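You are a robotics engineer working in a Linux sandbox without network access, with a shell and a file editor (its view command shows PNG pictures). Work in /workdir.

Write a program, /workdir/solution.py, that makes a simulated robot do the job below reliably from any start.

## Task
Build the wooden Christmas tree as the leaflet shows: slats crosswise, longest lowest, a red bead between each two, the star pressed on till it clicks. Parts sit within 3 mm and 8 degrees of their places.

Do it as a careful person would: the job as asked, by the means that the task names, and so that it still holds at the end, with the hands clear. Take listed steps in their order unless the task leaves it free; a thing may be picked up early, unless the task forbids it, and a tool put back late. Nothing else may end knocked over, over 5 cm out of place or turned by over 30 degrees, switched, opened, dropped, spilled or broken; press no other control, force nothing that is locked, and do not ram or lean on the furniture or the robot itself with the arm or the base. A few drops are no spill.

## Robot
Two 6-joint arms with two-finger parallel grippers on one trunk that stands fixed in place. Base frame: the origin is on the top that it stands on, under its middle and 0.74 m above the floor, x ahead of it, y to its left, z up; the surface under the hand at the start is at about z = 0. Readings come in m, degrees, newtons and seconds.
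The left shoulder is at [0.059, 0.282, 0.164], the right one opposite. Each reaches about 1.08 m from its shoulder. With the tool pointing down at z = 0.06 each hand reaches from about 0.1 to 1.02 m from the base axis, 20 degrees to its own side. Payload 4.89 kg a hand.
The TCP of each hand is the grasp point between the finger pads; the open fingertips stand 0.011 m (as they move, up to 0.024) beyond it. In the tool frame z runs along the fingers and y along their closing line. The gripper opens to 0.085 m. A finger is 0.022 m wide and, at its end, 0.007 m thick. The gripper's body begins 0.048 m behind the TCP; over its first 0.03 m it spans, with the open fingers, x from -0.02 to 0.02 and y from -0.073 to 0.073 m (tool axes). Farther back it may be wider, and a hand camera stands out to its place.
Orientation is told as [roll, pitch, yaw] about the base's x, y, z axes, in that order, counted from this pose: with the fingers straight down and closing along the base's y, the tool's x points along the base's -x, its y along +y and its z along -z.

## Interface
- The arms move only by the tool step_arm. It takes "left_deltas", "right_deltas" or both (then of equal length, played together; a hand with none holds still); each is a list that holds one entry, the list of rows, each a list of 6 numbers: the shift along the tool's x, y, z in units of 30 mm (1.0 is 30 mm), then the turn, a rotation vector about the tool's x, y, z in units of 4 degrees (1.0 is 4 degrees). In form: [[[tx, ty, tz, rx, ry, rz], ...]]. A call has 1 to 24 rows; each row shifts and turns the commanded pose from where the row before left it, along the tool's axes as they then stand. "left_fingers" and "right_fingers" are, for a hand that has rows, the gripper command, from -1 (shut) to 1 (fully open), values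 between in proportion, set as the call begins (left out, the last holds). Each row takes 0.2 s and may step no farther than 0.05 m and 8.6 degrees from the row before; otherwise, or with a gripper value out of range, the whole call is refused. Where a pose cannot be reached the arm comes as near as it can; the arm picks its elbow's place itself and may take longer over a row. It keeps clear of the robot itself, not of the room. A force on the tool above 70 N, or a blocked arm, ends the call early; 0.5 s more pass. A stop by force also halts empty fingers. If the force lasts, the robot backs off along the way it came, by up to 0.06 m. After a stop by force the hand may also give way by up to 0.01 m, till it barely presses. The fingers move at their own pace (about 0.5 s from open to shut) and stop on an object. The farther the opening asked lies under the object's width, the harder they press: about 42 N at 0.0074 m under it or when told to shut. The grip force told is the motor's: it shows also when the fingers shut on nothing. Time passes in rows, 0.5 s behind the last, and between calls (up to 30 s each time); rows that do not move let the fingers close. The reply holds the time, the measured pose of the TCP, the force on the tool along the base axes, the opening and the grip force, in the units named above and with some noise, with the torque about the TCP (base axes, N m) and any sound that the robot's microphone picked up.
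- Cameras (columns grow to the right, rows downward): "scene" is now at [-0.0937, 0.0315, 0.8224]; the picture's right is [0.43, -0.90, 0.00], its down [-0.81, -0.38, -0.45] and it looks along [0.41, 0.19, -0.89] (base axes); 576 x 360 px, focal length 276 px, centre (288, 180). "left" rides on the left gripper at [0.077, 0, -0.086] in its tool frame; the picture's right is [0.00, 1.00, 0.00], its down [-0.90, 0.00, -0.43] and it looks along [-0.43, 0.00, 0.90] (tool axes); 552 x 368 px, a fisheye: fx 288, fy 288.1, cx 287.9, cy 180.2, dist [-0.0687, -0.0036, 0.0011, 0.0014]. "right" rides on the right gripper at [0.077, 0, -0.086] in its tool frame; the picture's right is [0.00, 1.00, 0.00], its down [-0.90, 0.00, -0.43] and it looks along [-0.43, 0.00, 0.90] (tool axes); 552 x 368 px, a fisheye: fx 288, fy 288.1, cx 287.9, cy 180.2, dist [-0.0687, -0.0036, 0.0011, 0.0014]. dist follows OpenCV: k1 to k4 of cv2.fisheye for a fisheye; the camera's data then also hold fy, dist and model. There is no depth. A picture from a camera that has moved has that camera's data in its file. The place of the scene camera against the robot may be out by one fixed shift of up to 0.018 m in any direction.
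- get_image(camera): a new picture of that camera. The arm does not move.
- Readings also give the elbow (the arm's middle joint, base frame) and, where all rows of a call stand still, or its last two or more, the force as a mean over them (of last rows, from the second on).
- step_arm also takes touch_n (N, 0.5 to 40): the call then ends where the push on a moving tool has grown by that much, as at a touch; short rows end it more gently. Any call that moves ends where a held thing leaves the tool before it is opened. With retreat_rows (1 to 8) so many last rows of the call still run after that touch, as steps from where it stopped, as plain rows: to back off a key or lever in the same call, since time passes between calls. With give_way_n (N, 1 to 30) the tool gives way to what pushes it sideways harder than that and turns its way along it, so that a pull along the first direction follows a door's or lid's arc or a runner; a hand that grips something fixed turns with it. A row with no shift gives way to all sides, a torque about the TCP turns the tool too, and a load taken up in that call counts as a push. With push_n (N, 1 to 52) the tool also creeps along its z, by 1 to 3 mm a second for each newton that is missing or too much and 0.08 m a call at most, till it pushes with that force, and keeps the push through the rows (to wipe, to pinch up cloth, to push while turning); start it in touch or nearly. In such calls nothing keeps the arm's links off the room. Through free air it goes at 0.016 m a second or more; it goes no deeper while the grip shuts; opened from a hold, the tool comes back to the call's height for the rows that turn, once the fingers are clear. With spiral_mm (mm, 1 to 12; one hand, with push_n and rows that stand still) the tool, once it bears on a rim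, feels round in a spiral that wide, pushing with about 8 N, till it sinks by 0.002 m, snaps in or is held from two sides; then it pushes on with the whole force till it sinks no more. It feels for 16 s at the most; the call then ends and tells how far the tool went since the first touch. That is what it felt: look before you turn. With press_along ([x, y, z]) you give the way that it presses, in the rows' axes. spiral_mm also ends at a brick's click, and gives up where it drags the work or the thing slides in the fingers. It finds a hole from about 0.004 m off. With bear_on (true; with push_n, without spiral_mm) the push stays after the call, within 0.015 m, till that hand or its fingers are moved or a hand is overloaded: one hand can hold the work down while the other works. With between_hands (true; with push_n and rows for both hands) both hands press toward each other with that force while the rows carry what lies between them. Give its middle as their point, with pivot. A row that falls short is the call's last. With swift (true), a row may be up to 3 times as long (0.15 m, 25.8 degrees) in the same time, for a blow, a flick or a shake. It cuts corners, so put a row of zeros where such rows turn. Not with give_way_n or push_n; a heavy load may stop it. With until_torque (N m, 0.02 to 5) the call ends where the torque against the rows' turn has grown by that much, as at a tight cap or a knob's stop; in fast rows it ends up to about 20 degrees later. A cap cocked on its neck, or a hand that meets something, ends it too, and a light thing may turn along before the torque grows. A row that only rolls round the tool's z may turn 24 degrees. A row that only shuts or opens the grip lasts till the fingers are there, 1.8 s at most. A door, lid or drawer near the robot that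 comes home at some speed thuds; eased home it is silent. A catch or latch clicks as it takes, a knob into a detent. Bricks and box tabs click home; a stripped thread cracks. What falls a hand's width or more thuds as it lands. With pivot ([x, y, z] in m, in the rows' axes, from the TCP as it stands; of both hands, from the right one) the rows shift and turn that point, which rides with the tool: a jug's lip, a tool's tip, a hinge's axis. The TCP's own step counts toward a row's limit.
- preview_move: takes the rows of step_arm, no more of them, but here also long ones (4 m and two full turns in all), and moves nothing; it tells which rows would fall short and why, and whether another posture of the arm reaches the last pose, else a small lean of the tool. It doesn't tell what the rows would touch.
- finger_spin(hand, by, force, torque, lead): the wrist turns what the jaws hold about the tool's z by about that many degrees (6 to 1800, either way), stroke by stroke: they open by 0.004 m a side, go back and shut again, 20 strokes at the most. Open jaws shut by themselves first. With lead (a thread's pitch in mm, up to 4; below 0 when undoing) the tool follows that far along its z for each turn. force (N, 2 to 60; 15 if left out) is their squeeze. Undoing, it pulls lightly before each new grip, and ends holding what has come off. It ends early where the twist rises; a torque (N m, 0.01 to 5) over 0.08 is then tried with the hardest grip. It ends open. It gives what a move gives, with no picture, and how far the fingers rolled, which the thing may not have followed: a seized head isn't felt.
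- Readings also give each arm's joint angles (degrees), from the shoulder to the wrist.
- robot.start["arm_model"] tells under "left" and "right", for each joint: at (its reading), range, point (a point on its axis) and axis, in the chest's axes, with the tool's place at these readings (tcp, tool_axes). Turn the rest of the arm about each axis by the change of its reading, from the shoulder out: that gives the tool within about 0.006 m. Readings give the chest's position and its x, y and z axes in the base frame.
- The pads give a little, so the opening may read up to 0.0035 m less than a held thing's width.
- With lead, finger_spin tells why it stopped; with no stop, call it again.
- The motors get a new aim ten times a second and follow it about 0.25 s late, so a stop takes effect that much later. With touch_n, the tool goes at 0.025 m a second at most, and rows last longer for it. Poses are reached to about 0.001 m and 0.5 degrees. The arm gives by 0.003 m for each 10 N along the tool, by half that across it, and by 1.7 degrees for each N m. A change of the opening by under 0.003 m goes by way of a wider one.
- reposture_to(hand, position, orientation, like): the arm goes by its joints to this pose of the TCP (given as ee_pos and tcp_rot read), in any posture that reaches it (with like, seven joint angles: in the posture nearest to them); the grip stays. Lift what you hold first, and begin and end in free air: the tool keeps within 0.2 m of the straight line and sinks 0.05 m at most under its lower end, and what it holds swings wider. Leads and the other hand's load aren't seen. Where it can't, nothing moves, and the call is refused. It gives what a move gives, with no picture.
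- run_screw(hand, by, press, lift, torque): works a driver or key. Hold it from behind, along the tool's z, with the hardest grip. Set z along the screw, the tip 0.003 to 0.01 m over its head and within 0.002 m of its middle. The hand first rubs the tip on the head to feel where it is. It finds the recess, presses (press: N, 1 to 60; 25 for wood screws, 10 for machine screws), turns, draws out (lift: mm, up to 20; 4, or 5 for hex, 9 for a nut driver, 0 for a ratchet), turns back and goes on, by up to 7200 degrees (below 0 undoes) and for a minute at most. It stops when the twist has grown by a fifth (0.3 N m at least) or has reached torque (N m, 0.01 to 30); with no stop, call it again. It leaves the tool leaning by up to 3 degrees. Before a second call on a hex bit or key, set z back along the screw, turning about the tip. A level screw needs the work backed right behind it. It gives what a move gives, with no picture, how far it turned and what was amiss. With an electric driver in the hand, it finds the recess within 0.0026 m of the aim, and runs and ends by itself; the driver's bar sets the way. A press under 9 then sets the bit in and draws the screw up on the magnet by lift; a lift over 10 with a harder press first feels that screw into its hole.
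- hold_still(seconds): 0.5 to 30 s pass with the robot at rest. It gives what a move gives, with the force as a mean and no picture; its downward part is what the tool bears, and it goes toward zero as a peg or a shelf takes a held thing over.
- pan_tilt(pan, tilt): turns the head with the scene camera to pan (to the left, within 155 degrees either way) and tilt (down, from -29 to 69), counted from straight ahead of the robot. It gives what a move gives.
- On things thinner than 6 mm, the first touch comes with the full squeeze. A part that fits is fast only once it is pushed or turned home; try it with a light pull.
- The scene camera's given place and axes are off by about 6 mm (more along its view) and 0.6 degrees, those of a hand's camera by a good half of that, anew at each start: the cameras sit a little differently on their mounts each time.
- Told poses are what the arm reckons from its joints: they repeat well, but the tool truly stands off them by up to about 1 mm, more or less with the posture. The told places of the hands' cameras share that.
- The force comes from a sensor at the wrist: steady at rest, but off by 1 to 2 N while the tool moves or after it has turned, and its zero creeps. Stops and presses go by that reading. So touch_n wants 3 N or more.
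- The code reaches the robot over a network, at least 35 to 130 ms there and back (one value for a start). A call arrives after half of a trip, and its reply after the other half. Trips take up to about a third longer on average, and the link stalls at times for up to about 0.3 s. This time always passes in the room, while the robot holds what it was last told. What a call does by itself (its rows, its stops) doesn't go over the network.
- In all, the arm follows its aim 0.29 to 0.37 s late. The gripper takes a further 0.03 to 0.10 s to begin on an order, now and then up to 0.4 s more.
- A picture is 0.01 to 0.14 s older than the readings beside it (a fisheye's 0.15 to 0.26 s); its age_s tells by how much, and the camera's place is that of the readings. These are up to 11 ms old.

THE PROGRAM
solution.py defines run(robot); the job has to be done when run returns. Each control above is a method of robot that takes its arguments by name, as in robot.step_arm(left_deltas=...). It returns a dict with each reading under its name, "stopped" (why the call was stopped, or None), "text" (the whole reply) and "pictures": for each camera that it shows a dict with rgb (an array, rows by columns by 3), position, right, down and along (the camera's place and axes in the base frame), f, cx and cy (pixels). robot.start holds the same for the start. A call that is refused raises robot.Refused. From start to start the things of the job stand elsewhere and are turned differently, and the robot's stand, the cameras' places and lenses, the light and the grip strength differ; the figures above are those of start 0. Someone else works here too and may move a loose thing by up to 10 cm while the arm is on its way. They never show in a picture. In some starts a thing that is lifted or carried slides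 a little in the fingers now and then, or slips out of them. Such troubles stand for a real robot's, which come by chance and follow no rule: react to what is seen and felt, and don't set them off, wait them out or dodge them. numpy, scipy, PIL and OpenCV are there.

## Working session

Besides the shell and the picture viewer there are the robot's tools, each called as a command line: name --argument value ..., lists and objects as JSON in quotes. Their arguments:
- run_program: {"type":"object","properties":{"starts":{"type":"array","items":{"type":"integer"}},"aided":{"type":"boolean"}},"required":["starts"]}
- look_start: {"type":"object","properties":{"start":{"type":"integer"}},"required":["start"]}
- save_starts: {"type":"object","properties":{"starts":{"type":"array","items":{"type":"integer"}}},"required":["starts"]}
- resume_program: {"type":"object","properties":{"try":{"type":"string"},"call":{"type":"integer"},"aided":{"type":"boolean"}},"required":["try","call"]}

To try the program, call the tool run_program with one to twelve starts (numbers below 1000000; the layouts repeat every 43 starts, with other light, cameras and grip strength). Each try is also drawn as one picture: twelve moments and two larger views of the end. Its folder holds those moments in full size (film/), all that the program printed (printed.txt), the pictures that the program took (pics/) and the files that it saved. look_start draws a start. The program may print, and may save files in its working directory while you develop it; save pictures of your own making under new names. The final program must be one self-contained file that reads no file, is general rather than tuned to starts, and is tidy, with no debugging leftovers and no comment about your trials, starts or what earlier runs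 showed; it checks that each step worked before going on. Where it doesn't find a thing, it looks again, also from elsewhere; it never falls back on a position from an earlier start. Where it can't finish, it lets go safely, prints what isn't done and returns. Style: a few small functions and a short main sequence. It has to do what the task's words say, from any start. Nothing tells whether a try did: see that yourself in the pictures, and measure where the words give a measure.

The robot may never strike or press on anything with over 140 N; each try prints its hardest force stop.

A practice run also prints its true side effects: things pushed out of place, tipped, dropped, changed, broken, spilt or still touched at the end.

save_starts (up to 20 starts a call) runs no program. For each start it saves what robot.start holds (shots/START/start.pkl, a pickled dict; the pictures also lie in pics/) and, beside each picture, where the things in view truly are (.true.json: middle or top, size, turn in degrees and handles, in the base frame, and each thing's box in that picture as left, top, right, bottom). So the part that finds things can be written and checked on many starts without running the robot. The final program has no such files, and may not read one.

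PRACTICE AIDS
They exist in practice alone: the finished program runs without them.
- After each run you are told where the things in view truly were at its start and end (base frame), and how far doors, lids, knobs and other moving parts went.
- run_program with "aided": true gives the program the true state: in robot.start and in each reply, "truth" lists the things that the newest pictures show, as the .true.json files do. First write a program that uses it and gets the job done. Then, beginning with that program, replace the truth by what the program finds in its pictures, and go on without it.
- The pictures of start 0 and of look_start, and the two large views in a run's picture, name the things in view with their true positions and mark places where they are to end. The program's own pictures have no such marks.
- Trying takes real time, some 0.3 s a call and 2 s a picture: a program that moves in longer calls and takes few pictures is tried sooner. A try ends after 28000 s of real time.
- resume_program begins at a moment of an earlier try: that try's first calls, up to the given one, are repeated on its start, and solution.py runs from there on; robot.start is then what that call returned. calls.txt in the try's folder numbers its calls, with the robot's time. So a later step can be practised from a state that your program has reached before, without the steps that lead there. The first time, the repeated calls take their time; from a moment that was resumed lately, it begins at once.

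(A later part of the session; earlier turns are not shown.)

```bash
cd /workdir && n=$(grep -n "STEP 9" runs/008_start3/log.txt | head -1 | cut -d: -f1) && sed -n "$n,+75p" runs/008_start3/log.txt | cut -c1-330
```

```text
STEP 9 star right  polar [ 23.6 269.5 124.   21.5   0.    0. ] grip [-0.  0.  6.]
  #200 509s r travel n=24 fingers=-0.2 p[ 316.1 -107.7  318.3] r[ 0 -3 29] F[-0.5  0.1 -1.2] g33.9  
  #201 513s r travel n=14 fingers=-0.2 p[ 252.7 -189.3  156. ] r[ 0  0 45] F[-1.3 -0.3 -1.3] g33.9  
  #202 picture v054 sight_part
     FIT lying star [ 1.9  0.4  0.   0.   0.  -1.1] q0.78 ERR [0.6 0.1 0. ] yaw -0.0 tilt 0.0/0
  #203 519s r fetch n=23 touch_n=6 p[ 254.8 -187.    45.8] r[ 0  0 44] F[0.2 0.7 0.4] g33.9  
  #204 picture v055 sight_part
     FIT lying star [-0.   0.4  0.   0.   0.   0.3] q0.90 ERR [0.3 0.4 0. ] yaw 0.3 tilt 0.0/0
  #205 521s r set_fingers n=3 fingers=-1 p[ 254.8 -187.    45.7] r[ 0  0 44] F[0.3 0.7 0.5] g12.0  
  #206 523s r fetch n=8  p[ 254.7 -187.1  155.4] r[ 0  0 44] F[-0.5  0.4 -0.7] g12.0  
  #207 529s r travel n=24  p[384.6 103.8 295.8] r[  0   0 -13] F[ 1.1 -0.7  1.3] g12.0  
  #208 picture v056 sight_load
     FIT held [-0.3 -0.1 -0.9 -0.   0.2  0. ] q0.96 ERR [ 1.4 -0.2 -1.1] yaw 0.4 tilt 0.0/0
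  #209 532s r travel n=9  p[406.2 202.5 295.8] r[  0   0 -13] F[ 0.6 -0.5  1.3] g12.0  
  #210 picture v057 sight_load
     FIT held [-0.2 -0.2  0.  -0.1 -0.   0. ] q0.69 ERR [ 0.7 -0.6 -1. ] yaw 0.4 tilt 0.3/0
     FIT sight_post [-0.5 -0.  -0.2  0.   0.   0.2] q0.87 ERR [-0.6 -0. ] yaw 0.7 tilt 0.0/0
  #211 534s r mount n=8  p[395.4 153.9 277.8] r[  0   0 -12] F[ 1.  -0.4  1.1] g12.0  
  #212 539s r click_on n=18 touch_n=4 p[395.8 154.1 261.6] r[  0   0 -13] F[ 0.6 -0.6  3.2] g12.0  {'heard': 'snap'}
  #213 542s r press n=12 push_n=15 p[395.8 154.2 261.5] r[  0   0 -12] F[-0.6 -1.  14.5] g12.0  
     TEXT 
  #214 545s r press n=12 push_n=30 p[395.8 154.2 261.5] r[  0   0 -12] F[-2.1 -3.1 28.9] g12.0  
     TEXT 
  #215 548s r press n=12 push_n=45 p[395.6 154.1 258. ] r[  0  -1 -13] F[-1.  -3.6 45. ] g12.0  
     TEXT 
  #216 551s r mount n=6  p[395.4 154.4 313.8] r[  0   0 -12] F[ 0.4  0.7 -0.1] g12.0  {'heard': 'pop'}
  #217 552s r travel n=3  p[384.1 105.  296.3] r[  0   0 -12] F[ 0.   0.1 -0.2] g12.0  
  #218 picture v058 sight_load
     FIT held [ 0.8  0.1  0.8  0.  -0.4 -0. ] q0.75 ERR [ 1.4 -0.2 -3.7] yaw 0.0 tilt 0.6/0
  #219 555s r travel n=9  p[405.7 203.2 296.8] r[  0   0 -12] F[ 0.1 -0.1 -0.4] g12.0  
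  #220 picture v059 sight_load
     FIT held [-0.1 -0.1  0.5 -0.   0.2  0. ] q0.79 ERR [ 0.9 -0.1 -3.7] yaw 0.5 tilt 0.3/1
     FIT sight_post [-0.4 -0.2 -0.3  0.   0.  -0.2] q0.90 ERR [-0.  -0.1] yaw 0.4 tilt 0.0/0
  #221 558s r mount n=8  p[394.6 153.9 276.1] r[  0   0 -12] F[ 0.2  0.1 -0.1] g12.0  
  #222 559s r settle n=2  p[393.6 154.1 276. ] r[  0   0 -12] F[ 0.5  0.2 -0.8] g12.0  
  #223 562s r click_on n=17 touch_n=4 p[394.4 153.9 267.8] r[  0   0 -12] F[2.7 0.9 0.3] g12.0  12 (right hand): TOUCH now lies on the row's line, as far along as the tool got 
  #224 565s r press n=12 push_n=15 p[395.3 154.  258. ] r[  0  -1 -12] F[ 3.8 -0.1 15.3] g12.0  {'heard': 'snap'}
     TEXT heard: snap
  #225 568s r press n=12 push_n=30 p[395.3 154.1 258. ] r[  0  -1 -13] F[ 2.3 -1.6 29.7] g12.0  
     TEXT 
  #226 572s r press n=12 push_n=45 p[395.3 154.1 257.9] r[  0  -1 -12] F[ 0.6 -4.  46.4] g12.0  
     TEXT 
  #227 574s r mount n=6  p[394.1 154.6 312.9] r[  0   0 -12] F[ 0.1 -0.1  0.3] g12.0  {'heard': 'pop'}
  #228 575s r travel n=3  p[383.  105.3 295. ] r[  0   0 -12] F[-0.4  0.9  0. ] g12.0  
  #229 picture v060 sight_load
     FIT held [ 0.   0.1  0.2  0.   0.3 -0. ] q0.93 ERR [ 1.2  0.1 -3.3] yaw -0.5 tilt 0.3/1
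  #230 578s r travel n=9  p[404.4 203.2 295.3] r[  0   0 -12] F[0.3 0.6 0. ] g12.0  
  #231 picture v061 sight_load
     FIT held [-0.  -0.1  0.1 -0.   0.1  0. ] q0.77 ERR [ 1.5 -0.1 -2.9] yaw -0.5 tilt 0.5/1
     FIT sight_post [-1.6 -0.2 -0.2  0.   0.   0.6] q0.70 ERR [-0.6  0.1] yaw 0.0 tilt 0.0/0
  #232 581s r mount n=8  p[392.9 154.2 276.3] r[  0   0 -12] F[-0.7  0.6  0.3] g12.0  
  #233 582s r settle n=2  p[391.8 154.4 276.5] r[  0   0 -12] F[-0.4  0.4  0. ] g12.0  
  #234 585s r click_on n=18 touch_n=4 p[393.2 154.1 266.7] r[  0  -1 -12] F[ 1.2 -0.5 -0.2] g12.0  12 (right hand): TOUCH now lies on the row's line, as far along as the tool got 
  #235 588s r press n=12 push_n=15 p[393.7 154.2 257.9] r[  0  -1 -12] F[ 5.4 -4.2 15.9] g12.0  {'heard': 'snap'}
     TEXT heard: snap
  #236 592s r press n=12 push_n=30 p[393.6 154.3 257.9] r[  0  -1 -12] F[ 3.8 -5.6 30.4] g12.0  
     TEXT 
  #237 595s r press n=12 push_n=45 p[393.6 154.4 257.8] r[  0  -1 -12] F[ 2.4 -7.2 45. ] g12.0  
     TEXT 
  #238 597s r mount n=6  p[392.4 154.6 313.2] r[  0   0 -12] F[0.2 0.1 0. ] g12.0  {'heard': 'pop'}
PRINT Setback: the star did not go on the post.
  #239 603s r travel n=24  p[ 281.  -160.7  177.3] r[ 0  0 38] F[-0.3  0.5 -1.5] g12.0  
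  #240 604s r travel n=3  p[ 254.2 -188.4  159.9] r[ 0  0 44] F[-0.7  1.  -1.4] g12.0  
  #241 picture v062 sight_load
     FIT held [-0.   0.   0.2  0.   0.2  0. ] q0.97 ERR [ 1.5  0.6 -3.1] yaw 0.3 tilt 0.5/1
  #242 610s r put_down n=22 touch_n=6 p[ 254.6 -187.8   54.3] r[ 0  0 44] F[-0.7 -0.1 -0.1] g12.0  
  #243 613s r put_down n=14 touch_n=4 p[ 254.4 -188.1   42.2] r[ 0  0 44] F[ 0.  -0.5  0.7] g12.0  14 (right hand): TOUCH now lies on the row's line, as far along as the tool got 
  #244 615s r set_fingers n=3 fingers=-0.2 p[ 254.4 -188.1   42.1] r[ 0  0 44] F[ 0.2 -0.4  0.5] g33.9  
  #245 617s r put_down n=8  p[ 253.4 -188.1  158.6] r[ 0  0 44] F[ 0.3 -1.  -0.2] g33.9  
  #246 621s r travel n=15  p[ 378.8 -249.4  400.1] r[ 0 10  0] F[ 0.9 -1.7  0.8] g33.9  
  #247 623s r set_fingers n=3 fingers=1 p[ 378.7 -249.6  400.3] r[ 0 10  0] F[ 0.9 -1.4  0.7] g85.1  
  #248 picture v063 survey
  #249 626s r travel n=9  p[ 319.5 -100.1  400.2] r[ 0 10  0] F[ 0.9 -2.2  1. ] g85.1  
  #250 picture v064 survey
  #251 628s r travel n=10  p[359.8  59.9 400.1] r[ 0 10 15] F[ 0.4 -1.9  0.7] g85.1  
  #252 picture v065 survey
```

```bash
cd /workdir && grep -E "STEP|FIT sight_post|FIT sits|LOWERED|PRINT|SURVEY|calibrate|spiral" runs/008_start5/log.txt | grep -v "not to be seen" | cut -c1-200 | head -70
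```

```text
     FIT calibrate [ 0.6 -0.1  1.7  0.  -0.  -0. ] q0.98 
     FIT calibrate [ 0.3  1.8 -4.7 -0.2 -0.  -0. ] q0.87 
SURVEY 7s stand [329.6 126.3] 8 leaflet [528.3 394.2] bead [186.  71.  10.] 0; bead [ 330. -126.   10.] 0; longest slat [471. 355.   6.] 92; middle slat [371. 399.   6.] 107; bead [359. -37.  10.] 0; 
STEP 0 longest slat right  polar [ 46.4 745.8  73.2  46.1 -30.   -0. ] grip [-22.   -0.   21.1]
     FIT sight_post [-1.  -0.9  0.   0.   0.  -1.6] q0.88 ERR [-0.3 -0.7] yaw -0.2 tilt 0.0/0
     LOWERED True [0.1 0.4 0.4]
     FIT sits [ 0.1  0.5  0.3 -0.3  0.1 -0. ] q0.96 ERR [-0.3  0.8 -0.1] yaw -0.2 tilt 0.3/0
STEP 1 bead right  polar [ 60.4 322.4  48.5  -0.4 -40.   -0. ] grip [-5.5 -9.5 16.6]
     FIT sight_post [-0.2  0.4  0.3  0.   0.  -0.5] q0.71 ERR [-0.5 -0.4] yaw -0.7 tilt 0.0/0
     LOWERED True [-0.1  0.4  0.6]
     FIT sits [-0.6 -0.2  0.7  0.  -0.1  0. ] q0.95 ERR [-0.1  0.5  0.5] yaw 0.0 tilt 0.1/0
STEP 2 long slat left  polar [-11.5 273.3  73.2 139.1 -30.    0. ] grip [-22.   -0.   21.1]
     FIT sight_post [-0.5 -0.8 -0.5  0.   0.  -0.2] q0.63 ERR [ 0.1 -0.3] yaw -0.9 tilt 0.0/0
     LOWERED True [0.1 0.6 0.4]
     FIT sits [-0.4  0.2  0.2 -0.  -0.2  0.1] q0.97 ERR [ 0.3 -0.8 -0.8] yaw 0.3 tilt 0.2/0
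STEP 3 bead right  polar [ 33.9 356.3  48.5  -3.9 -40.   -0. ] grip [-9.5 -5.5 16.6]
     FIT sight_post [-0.6  0.9  0.6  0.   0.   0.2] q0.67 ERR [-0.7 -0.4] yaw 0.3 tilt 0.0/0
     LOWERED True [ 0.1 -0.2  0.4]
     FIT sits [-0.2 -0.2  0.3  0.2 -0.1  0. ] q0.83 ERR [0.2 0.3 1.4] yaw 0.0 tilt 0.3/0
STEP 4 middle slat right  polar [ 53.3 766.6  73.2  54.6 -30.   -0. ] grip [-10.    0.   21.1]
PRINT Setback: the middle slat slipped out of the fingers.
SURVEY 10s stand [327.9 125.4] 6 leaflet [528.7 377.7] star [219. -80.  40.] 61; bead [ 330. -127.   10.] 0; bead [411. -96.  10.] 0; middle slat [370. 401.   6.] 106; short slat [498.  15.   6.] 72; 
STEP 4 middle slat right  polar [ 53.5 766.   73.2  53.4 -30.    0. ] grip [-10.    0.   21.1]
     FIT sight_post [-0.9  0.1  0.3  0.   0.   0.1] q0.73 ERR [-1.  -0.6] yaw 0.2 tilt 0.0/0
     LOWERED True [0.7 0.4 0.2]
     FIT sits [ 0.7  0.5  0.2 -0.   0.  -0. ] q0.98 ERR [ 0.6 -0.   1. ] yaw -0.8 tilt 0.0/0
STEP 5 bead right  polar [ 25.1 323.6  73.5   4.9 -30.   -0. ] grip [-9.5 -5.5 17.4]
     FIT sight_post [ 0.3 -0.1  0.7  0.   0.  -0.2] q0.90 ERR [-0.7 -0.6] yaw -0.0 tilt 0.0/0
     LOWERED True [-0.  -0.2  0.1]
     FIT sits [-0.2 -0.3 -0.1  0.   0.1 -0. ] q0.89 ERR [0.2 0.  1.1] yaw 0.0 tilt 0.1/0
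STEP 6 short slat right  polar [ 25.8 519.3  91.   46.3 -20.    0. ] grip [-10.   -0.   21.1]
     FIT sight_post [ 0.1 -0.1  0.6  0.   0.  -0. ] q0.91 ERR [0.4 0.3] yaw -0.0 tilt 0.0/0
     LOWERED True [-0.   0.7 -0.3]
     FIT sits [ 0.7 -0.1 -0.3 -0.2 -0.1 -0.1] q0.98 ERR [-0.6  1.   0.8] yaw -0.1 tilt 0.2/0
STEP 7 bead right  polar [ 27.  280.2  91.3   3.  -20.   -0. ] grip [-9.5 -5.5 17.4]
PRINT Setback: the bead slipped out of the fingers.
SURVEY 12s stand [327.9 125.2] 6 leaflet [530.  391.7] star [219. -80.  40.] 61; bead [598. 121.  10.] 0; shortest slat [ 509. -179.    6.] 20
STEP 7 bead right  polar [ 35.8 659.8  91.3  -5.8 -20.   -0. ] grip [-9.5 -5.5 17.4]
     FIT sight_post [-0.4 -0.1  0.3  0.   0.  -0.4] q0.90 ERR [0.5 0. ] yaw -0.2 tilt 0.0/0
     LOWERED True [ 0.1 -0.4 -0.2]
     FIT sits [ 0.2 -0.2 -0.2  0.1  0.1  0. ] q0.87 ERR [-0.3  0.9  0.6] yaw 0.0 tilt 0.1/0
STEP 8 shortest slat right  polar [ 11.3 396.3  91.    9.3 -20.   -0. ] grip [-10.    0.   21.1]
     FIT sight_post [-0.6  0.1  0.5  0.   0.   0.3] q0.91 ERR [-0.2  0.1] yaw 0.1 tilt 0.0/0
     LOWERED True [ 1.4 -0.1 -1.3]
     FIT sits [ 1.1 -0.2 -0.8 -0.2 -0.1 -0.4] q0.95 ERR [0.9 0.  0.3] yaw -0.3 tilt 0.3/0
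STEP 9 star right  polar [ 44.  350.7 124.   17.   -0.    0. ] grip [-0.  0.  6.]
     FIT sight_post [-0.1 -0.5  0.3  0.   0.  -0. ] q0.80 ERR [-0.2 -0.4] yaw 0.1 tilt 0.0/0
     FIT sight_post [-0.6 -0.2  0.3  0.   0.   0.1] q0.83 ERR [-0.7 -0.7] yaw 0.1 tilt 0.0/0
     FIT sight_post [-0.4 -0.2  0.2  0.   0.   0. ] q0.86 ERR [-0.1  0.1] yaw 0.1 tilt 0.0/0
PRINT Setback: the star did not go on the post.
PRINT Not on the tree: star.
```

```bash
cd /workdir; wc -l src/*.py; cat dev/build.sh; cat src/a_geometry.py src/b_shapes.py src/c_vision.py
```

```text
   92 src/a_geometry.py
  121 src/b_shapes.py
  156 src/c_vision.py
  167 src/d_reach.py
  247 src/e_plan.py
   82 src/f_arm.py
  135 src/g_find.py
  272 src/h_work.py
 1272 total
#!/bin/bash
cd /workdir; if [ "$1" = final ]; then cat src/[a-y]_*.py > solution.py; else cat src/[a-y]_*.py dev/spy.py "$@" > solution.py; fi; python -m py_compile solution.py && rm -rf __pycache__
"""Builds the wooden slat tree: slats and beads threaded on the post, the star clicked on.

Poses are 4x4 matrices in the base frame; lengths are in metres and angles in degrees.
"""
import collections
import contextlib
import copy
import functools
import itertools

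import cv2
import numpy as np
from scipy.spatial import ConvexHull
from scipy.spatial.transform import Rotation

UP = np.array([0.0, 0.0, 1.0])


class Trouble(Exception):
    """A step did not work out."""


# ---------------------------------------------------------------- poses

def frame(at=(0, 0, 0), yaw=0.0, pitch=0.0, roll=0.0):
    pose = np.eye(4)
    pose[:3, :3] = Rotation.from_euler("xyz", [roll, pitch, yaw], degrees=True).as_matrix()
    pose[:3, 3] = at
    return pose


DOWN = frame(pitch=180)


def tool_pose(at, heading=0.0, tilt=0.0):
    """The camera is behind the fingers, which lean forward by tilt from straight down."""
    return frame(at, heading, -tilt) @ DOWN


def twist(step):
    """The pose for a shift and a rotation vector (degrees)."""
    pose = np.eye(4)
    pose[:3, :3] = Rotation.from_rotvec(step[3:], degrees=True).as_matrix()
    pose[:3, 3] = step[:3]
    return pose


def between(first, second):
    """The shift and rotation vector from one pose to another, in the axes of the first."""
    change = inverse(first) @ second
    return np.r_[change[:3, 3], Rotation.from_matrix(change[:3, :3]).as_rotvec(degrees=True)]


def inverse(pose):
    return np.linalg.inv(pose)


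def apply(pose, points):
    return np.asarray(points) @ pose[:3, :3].T + pose[:3, 3]


def shifted(pose, by):
    return frame(by) @ pose


def raised(pose, by):
    return shifted(pose, by * UP)


def apart(first, second):
    return np.linalg.norm(first[:3, 3] - second[:3, 3])


def yaw_of(pose):
    return np.degrees(np.arctan2(pose[1, 0], pose[0, 0]))


def line(first, second, step=0.015, turn=5.0):
    """Poses on the straight way from first (left out) to second."""
    change = between(first, second)
    count = int(max(np.linalg.norm(change[:3]) / step, np.linalg.norm(change[3:]) / turn)) + 1
    return [first @ twist(change * (k + 1) / count) for k in range(count)]


def dot(first, second):
    return (first * second).sum(-1, keepdims=True)


def unit(vectors):
    return vectors / (np.linalg.norm(vectors, axis=-1, keepdims=True) + 1e-12)


# ---------------------------------------------------------------- shapes of the things

class Solid:
    """A convex piece of one colour."""

    def __init__(self, colour, corners):
        self.colour = colour
        self.corners = np.array(corners, float)
        hull = ConvexHull(self.corners)
        self.planes = np.unique(hull.equations.round(7), axis=0)
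        self.edges = {tuple(sorted(set(hull.simplices[i]) & set(hull.simplices[j])))
                      for i, near in enumerate(hull.neighbors) for j in near
                      if hull.equations[i, :3] @ hull.equations[j, :3] < 0.9999}
        self._marks = None

    def marks(self):
        """Points along the edges, and the edges' directions there."""
        if self._marks is None:
            points, tangents = [], []
            for first, second in (self.corners[list(edge)] for edge in sorted(self.edges)):
                length = np.linalg.norm(second - first)
                count = int(np.clip(length / 0.0015, 1, 40))
                points += [first + (second - first) * (k + 0.5) / count for k in range(count)]
                tangents += [(second - first) / length] * count
            self._marks = np.array(points), np.array(tangents)
        return self._marks

    def distance_along(self, origin, rays):
        """How far each ray goes till it enters the piece; infinite where it misses."""
        slope = rays @ self.planes[:, :3].T + 1e-15
        crossing = -(self.planes[:, :3] @ origin + self.planes[:, 3]) / slope
        enter = np.where(slope < 0, crossing, 0).max(1)
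        leave = np.where(slope > 0, crossing, np.inf).min(1)
        return np.where(enter < leave, enter, np.inf)


def moved(shape, pose):
    return [Solid(solid.colour, apply(pose, solid.corners)) for solid in shape]


def corners(xs, ys, zs):
    return list(itertools.product(xs, ys, zs))


def ring(radius, z, sides=32):
    angles = np.arange(sides) * 2 * np.pi / sides
    return [(radius * np.cos(a), radius * np.sin(a), z) for a in angles]


def square(half, z):
    return corners((-half, half), (-half, half), (z,))


SLAT_LENGTHS = (0.24, 0.2, 0.165, 0.13, 0.095)
SLAT_WIDTH, SLAT_HEIGHT = 0.036, 0.013
BEAD_WIDTH, BEAD_HEIGHT = 0.033, 0.021
STAR_THICKNESS, STAR_HEIGHT, STAR_RADIUS = 0.012, 0.08, 0.034
LOG_RADIUS, LOG_TOP, COLLAR_TOP, POST_TOP, PEG_TOP = 0.078, 0.04, 0.066, 0.216, 0.228
POST_HALF = 0.006
LEAFLET_WIDTH, LEAFLET_LENGTH, LEAFLET_LEAN = 0.42, 0.305, 30.0


def slat_shape(length):
    """A green body with a pointed white tip at each end; the origin is in the middle of the hole."""
    ys, zs = (-SLAT_WIDTH / 2, SLAT_WIDTH / 2), (-SLAT_HEIGHT / 2, SLAT_HEIGHT / 2)
    half = length / 2
    body = Solid("green", corners((0.024 - half, half - 0.024), ys, zs))
    return [body] + [Solid("white", corners((end * (half - 0.024), end * (half - 0.016)), ys, zs)
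                           + corners((end * half,), (0,), zs)) for end in (-1, 1)]


def bead_shape():
    return [Solid("red", ring(BEAD_WIDTH / 2, -BEAD_HEIGHT / 2) + ring(BEAD_WIDTH / 2, BEAD_HEIGHT / 2))]


def star_shape():
    """Five points in the x-z plane on a round socket; the origin is at half its height."""
    def spoke(radius, angle):
        angle = np.radians(angle)
        return corners((radius * np.sin(angle),), (-STAR_THICKNESS / 2, STAR_THICKNESS / 2),
                       (STAR_HEIGHT / 2 - STAR_RADIUS + radius * np.cos(angle),))
    points = [Solid("gold", spoke(0, 0) + spoke(0.016, a - 36) + spoke(0.016, a + 36) + spoke(STAR_RADIUS, a))
              for a in range(0, 360, 72)]
    return points + [Solid("gold", ring(0.014, -0.04) + ring(0.014, -0.027) + ring(0.006, -0.018)),
                     Solid("gold", ring(0.006, -0.018, 12) + ring(0.006, -0.006, 12))]


def stand_shape():
    """The log slice with its collar, square post and round peg; the origin is on the table."""
    return [Solid("bark", ring(LOG_RADIUS + 0.002, 0) + ring(LOG_RADIUS + 0.002, LOG_TOP - 0.0004)),
            Solid("log", ring(LOG_RADIUS, LOG_TOP - 0.0001, 96) + ring(LOG_RADIUS, LOG_TOP, 96)),
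            Solid("bark", ring(0.014, LOG_TOP, 16) + ring(0.014, COLLAR_TOP, 16)),
            Solid("post", square(POST_HALF, COLLAR_TOP) + square(POST_HALF, 0.14)),
            Solid("post", square(POST_HALF, 0.14) + square(POST_HALF, 0.185)),
            Solid("post", square(POST_HALF, 0.185) + square(POST_HALF, POST_TOP - 0.004) + square(0.0045, POST_TOP)),
            Solid("post", ring(0.003, POST_TOP, 16) + ring(0.003, PEG_TOP - 0.003, 16) + ring(0.002, PEG_TOP, 16))]


PAD_OUTLINE = [(0.011, -0.0375), (0.011, -0.005), (0.0106, -0.0031), (0.0095, -0.0015), (0.0079, -0.0004), (0.006, 0)]


def finger_reach(gap):
    """How far the fingertips stand beyond the TCP; the fingers swing on links as they shut."""
    return np.sqrt(0.0571 ** 2 - (gap / 2 - 0.005) ** 2) - 0.0324


@functools.lru_cache(None)
def hand_shape(gap):
    """The parts of the gripper that its own camera sees, in the tool frame."""
    tip, half = finger_reach(gap), gap / 2
    shape = [Solid("hand", corners((-0.021, 0.021), (-0.035, 0.035), (-0.09, -0.044)))]
    for side in (-1, 1):
        shape.append(Solid("pad", [(end * x, side * y, tip + z) for x, z in PAD_OUTLINE
                                   for end in (-1, 1) for y in (half, half + 0.0068)]))
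        shape.append(Solid("hand", corners((-0.012, 0.012), (side * (half + 0.0065), side * (half + 0.014)),
                                           (tip - 0.04, tip - 0.001))))
        links = [(half - 0.002, tip - 0.036), (half + 0.032, tip - 0.036), (0.072, -0.09), (0.005, -0.075)]
        shape.append(Solid("hand", [(x, side * y, z) for x in (-0.017, 0.017) for y, z in links]))
    return shape


# ---------------------------------------------------------------- seeing

def ramp(value, low, high):
    return np.clip((value - low) / (high - low), 0, 1)


def likeness(colour, rgb):
    """How much pixels look like a colour, from 0 to 1. The bare table is (1, 1, 1)."""
    r, g, b = np.moveaxis(rgb + 0.03, -1, 0)
    if colour == "green":
        return ramp(g / np.maximum(r, b), 1.06, 1.26)
    if colour == "red":
        return ramp(r / g, 1.1, 1.24) * ramp(r * b / g ** 2, 1.07, 1.21)
    if colour == "gold":
        return ramp(g / b, 1.14, 1.38) * ramp(r / g, 0.8, 0.9) * ramp(r / g, 2.0, 1.7)
    if colour == "post":
        return ramp(r / b, 1.35, 1.6) * ramp(r / g, 1.75, 1.5) * ramp(r / g, 1.1, 1.2) * ramp(g / b, 2.2, 1.8)
    if colour == "log":
        return ramp(r / b, 1.08, 1.18) * ramp(r / g, 1.22, 1.14) * ramp(g, 0.35, 0.6)
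    return ramp(g, 0.95, 0.45)


class View:
    """One picture of a hand camera; near has the shapes and poses of what rides along in front of it."""

    def __init__(self, picture, camera, near, white):
        self.camera, self.near, self.distortion = camera, near, picture["dist"]
        self.focal, self.centre = np.array([picture["f"], picture["fy"]]), np.array([picture["cx"], picture["cy"]]) - 0.5
        self.rgb = (cv2.GaussianBlur(picture["rgb"].astype(np.float32), (0, 0), 0.6) / white).astype(np.float32)
        self.lit = cv2.erode(np.uint8(self.off_axis(np.stack(np.indices(self.rgb.shape[:2])[::-1], -1)) < 0.93),
                             np.ones((5, 5)), borderValue=0)

    def off_axis(self, pixels):
        return np.linalg.norm(self.centred(pixels), axis=-1)

    def centred(self, pixels):
        return (pixels - self.centre) / self.focal

    def bend(self, angle):
        return 1 + sum(k * angle ** (2 * n + 2) for n, k in enumerate(self.distortion))

    def project(self, points):
        local = apply(inverse(self.camera), points)
        angle = np.arctan2(np.linalg.norm(local[..., :2], axis=-1), local[..., 2])[..., None]
        flat = unit(local[..., :2]) * angle * self.bend(np.minimum(angle, 1.5))
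        return flat * self.focal + self.centre

    def rays(self, pixels):
        radius = angle = self.off_axis(pixels)[..., None]
        for _ in range(5):
            angle = radius / self.bend(angle)
        return np.concatenate([unit(self.centred(pixels)) * np.sin(angle), np.cos(angle)], -1) @ self.camera[:3, :3].T

    def on_level(self, pixels, z):
        rays, origin = self.rays(pixels), self.camera[:3, 3]
        return origin + rays * ((z - origin[2]) / np.minimum(rays[..., 2], -1e-3))[..., None]

    def sample(self, image, pixels):
        pixels = np.float32(pixels)
        return cv2.remap(image, pixels[..., 0], pixels[..., 1], cv2.INTER_LINEAR)

    def shows(self, pixels):
        return self.sample(self.lit, pixels[None])[0] > 0 if len(pixels) else np.zeros(0, bool)

    def cover(self, scene):
        """A mask of the pixels that these things fill."""
        mask = np.zeros_like(self.lit)
        for shape, pose in scene:
            for solid in shape:
                pixels = self.project(apply(pose, solid.marks()[0]))
                cv2.fillConvexPoly(mask, cv2.convexHull(np.int32(pixels * 8)), 1, shift=3)
        return mask

    def votes(self, colour, around):
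        """For each pixel up to 1 for the colour, down to -1 for another, and 0 where something is in the way."""
        hidden = cv2.dilate(self.cover([*self.near, *around]), np.ones((5, 5)))
        return np.float32((2 * cv2.dilate(likeness(colour, self.rgb), np.ones((3, 3))) - 1) * self.lit * (1 - hidden))

    def first_hit(self, rays, scene):
        """For each ray, the colour that it meets first and the number of that thing in the scene."""
        nearest, owner = np.full(len(rays), np.inf), np.full(len(rays), -1)
        colour = np.full(len(rays), "", "U5")
        for number, (shape, pose) in enumerate(scene):
            origin, local = apply(inverse(pose), self.camera[:3, 3]), rays @ pose[:3, :3]
            for solid in shape:
                distance = solid.distance_along(origin, local)
                closer = distance < nearest
                nearest[closer], colour[closer], owner[closer] = distance[closer], solid.colour, number
        return colour, owner

    def outline(self, shape, pose, colour, around):
        """The shape's edge points that should show as a border of the colour, and their outward normals."""
        marks = [solid.marks() for solid in shape if solid.colour == colour]
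        points, tangents = (np.vstack(column) for column in zip(*marks))
        keep = self.shows(self.project(apply(pose, points)))
        points, tangents = points[keep], tangents[keep]
        place = apply(pose, points)
        sight = place - self.camera[:3, 3]
        aside = 2e-5 * unit(np.cross(sight, tangents @ pose[:3, :3].T))
        scene = [(shape, pose), *self.near, *around]
        (left, left_of), (right, right_of) = (self.first_hit(unit(sight + k * aside), scene) for k in (1, -1))
        on_left = (left == colour) & (left_of == 0) & (right != colour)
        on_right = (right == colour) & (right_of == 0) & (left != colour)
        keep = (on_left | on_right) & ~np.isin(np.where(on_left, right, left), ("hand", "pad"))
        along = unit(self.project(place + 1e-4 * tangents @ pose[:3, :3].T) - self.project(place))
        normals = along[:, ::-1] * (1, -1)
        outward = self.project(place + aside * np.where(on_left, -1, 1)[:, None]) - self.project(place)
        return points[keep], (normals * np.sign((normals * outward).sum(1))[:, None])[keep]

    def border(self, pixels, normals, colour, reach):
        """How far along each normal the colour really ends, in pixels; NaN where it is not seen to."""
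        if not len(pixels):
            return np.zeros(0)
        steps = np.arange(-reach - 2.5, reach + 2.75, 0.5)
        probes = pixels[:, None] + steps[:, None] * normals[:, None]
        strip = self.sample(self.rgb, probes)
        like = likeness(colour, strip)
        slope = np.linalg.norm(strip[:, 2:] - strip[:, :-2], axis=-1)[:, 3:-3]
        drop = (like[:, :-8] - like[:, 8:]) * (self.sample(self.lit, probes)[:, 4:-4] > 0)
        before, here, after = slope[:, :-2], slope[:, 1:-1], slope[:, 2:]
        steps, drop = steps[5:-5], drop[:, 1:-1]
        score = (here >= before) * (here > after) * (drop > 0.25) * drop * np.sqrt(here) / (1 + 2 * (steps / reach) ** 2)
        best = np.arange(len(pixels)), score.argmax(1)
        between_steps = 0.25 * (after - before)[best] / np.maximum((2 * here - before - after)[best], 1e-6)
        return np.where(score[best] > 0.04, steps[best[1]] + between_steps, np.nan)


def fit(shape, colours, pose, views, leeway, around=(), reaches=(12, 6, 3, 2)):
    """Moves a shape till its outline lies on the borders in the pictures.

    Leeway is how far it is likely to be off, along and about its own axes. Gives the pose and
    the share of the outline that was found, for the axis on which that is least.
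    """
    leeway = np.array(leeway, float)
    nudges = np.diag(leeway)[leeway > 0]
    state = np.zeros(len(nudges))

    def places(marks, trial):
        at = pose @ twist(trial @ nudges)
        return np.concatenate([dot(view.project(apply(at, points)), normals)[:, 0] for view, _, points, normals in marks])

    for reach in reaches:
        now = pose @ twist(state @ nudges)
        marks = [(view, colour, *view.outline(shape, now, colour, around)) for view in views for colour in colours]
        expected = places(marks, state)
        seen = expected + np.concatenate([view.border(view.project(apply(now, points)), normals, colour, reach)
                                          for view, colour, points, normals in marks])
        if np.isfinite(seen).sum() < 8:
            return now, 0.0
        slopes = np.array([places(marks, state + step) - expected for step in 1e-3 * np.eye(len(state))]) * 1e3
        for _ in range(5):
            miss = np.nan_to_num(places(marks, state) - seen, nan=1e6)
            weighted = slopes * 0.2 / (1 + (miss / (0.3 * reach)) ** 2)
            state -= np.linalg.solve(weighted @ slopes.T + np.eye(len(state)), weighted @ miss + state)
    found = np.abs(slopes) @ (1 / (1 + (miss / 1.5) ** 2)) / (np.abs(slopes).sum(1) + 1e-9)
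    return pose @ twist(state @ nudges), found.min()
```

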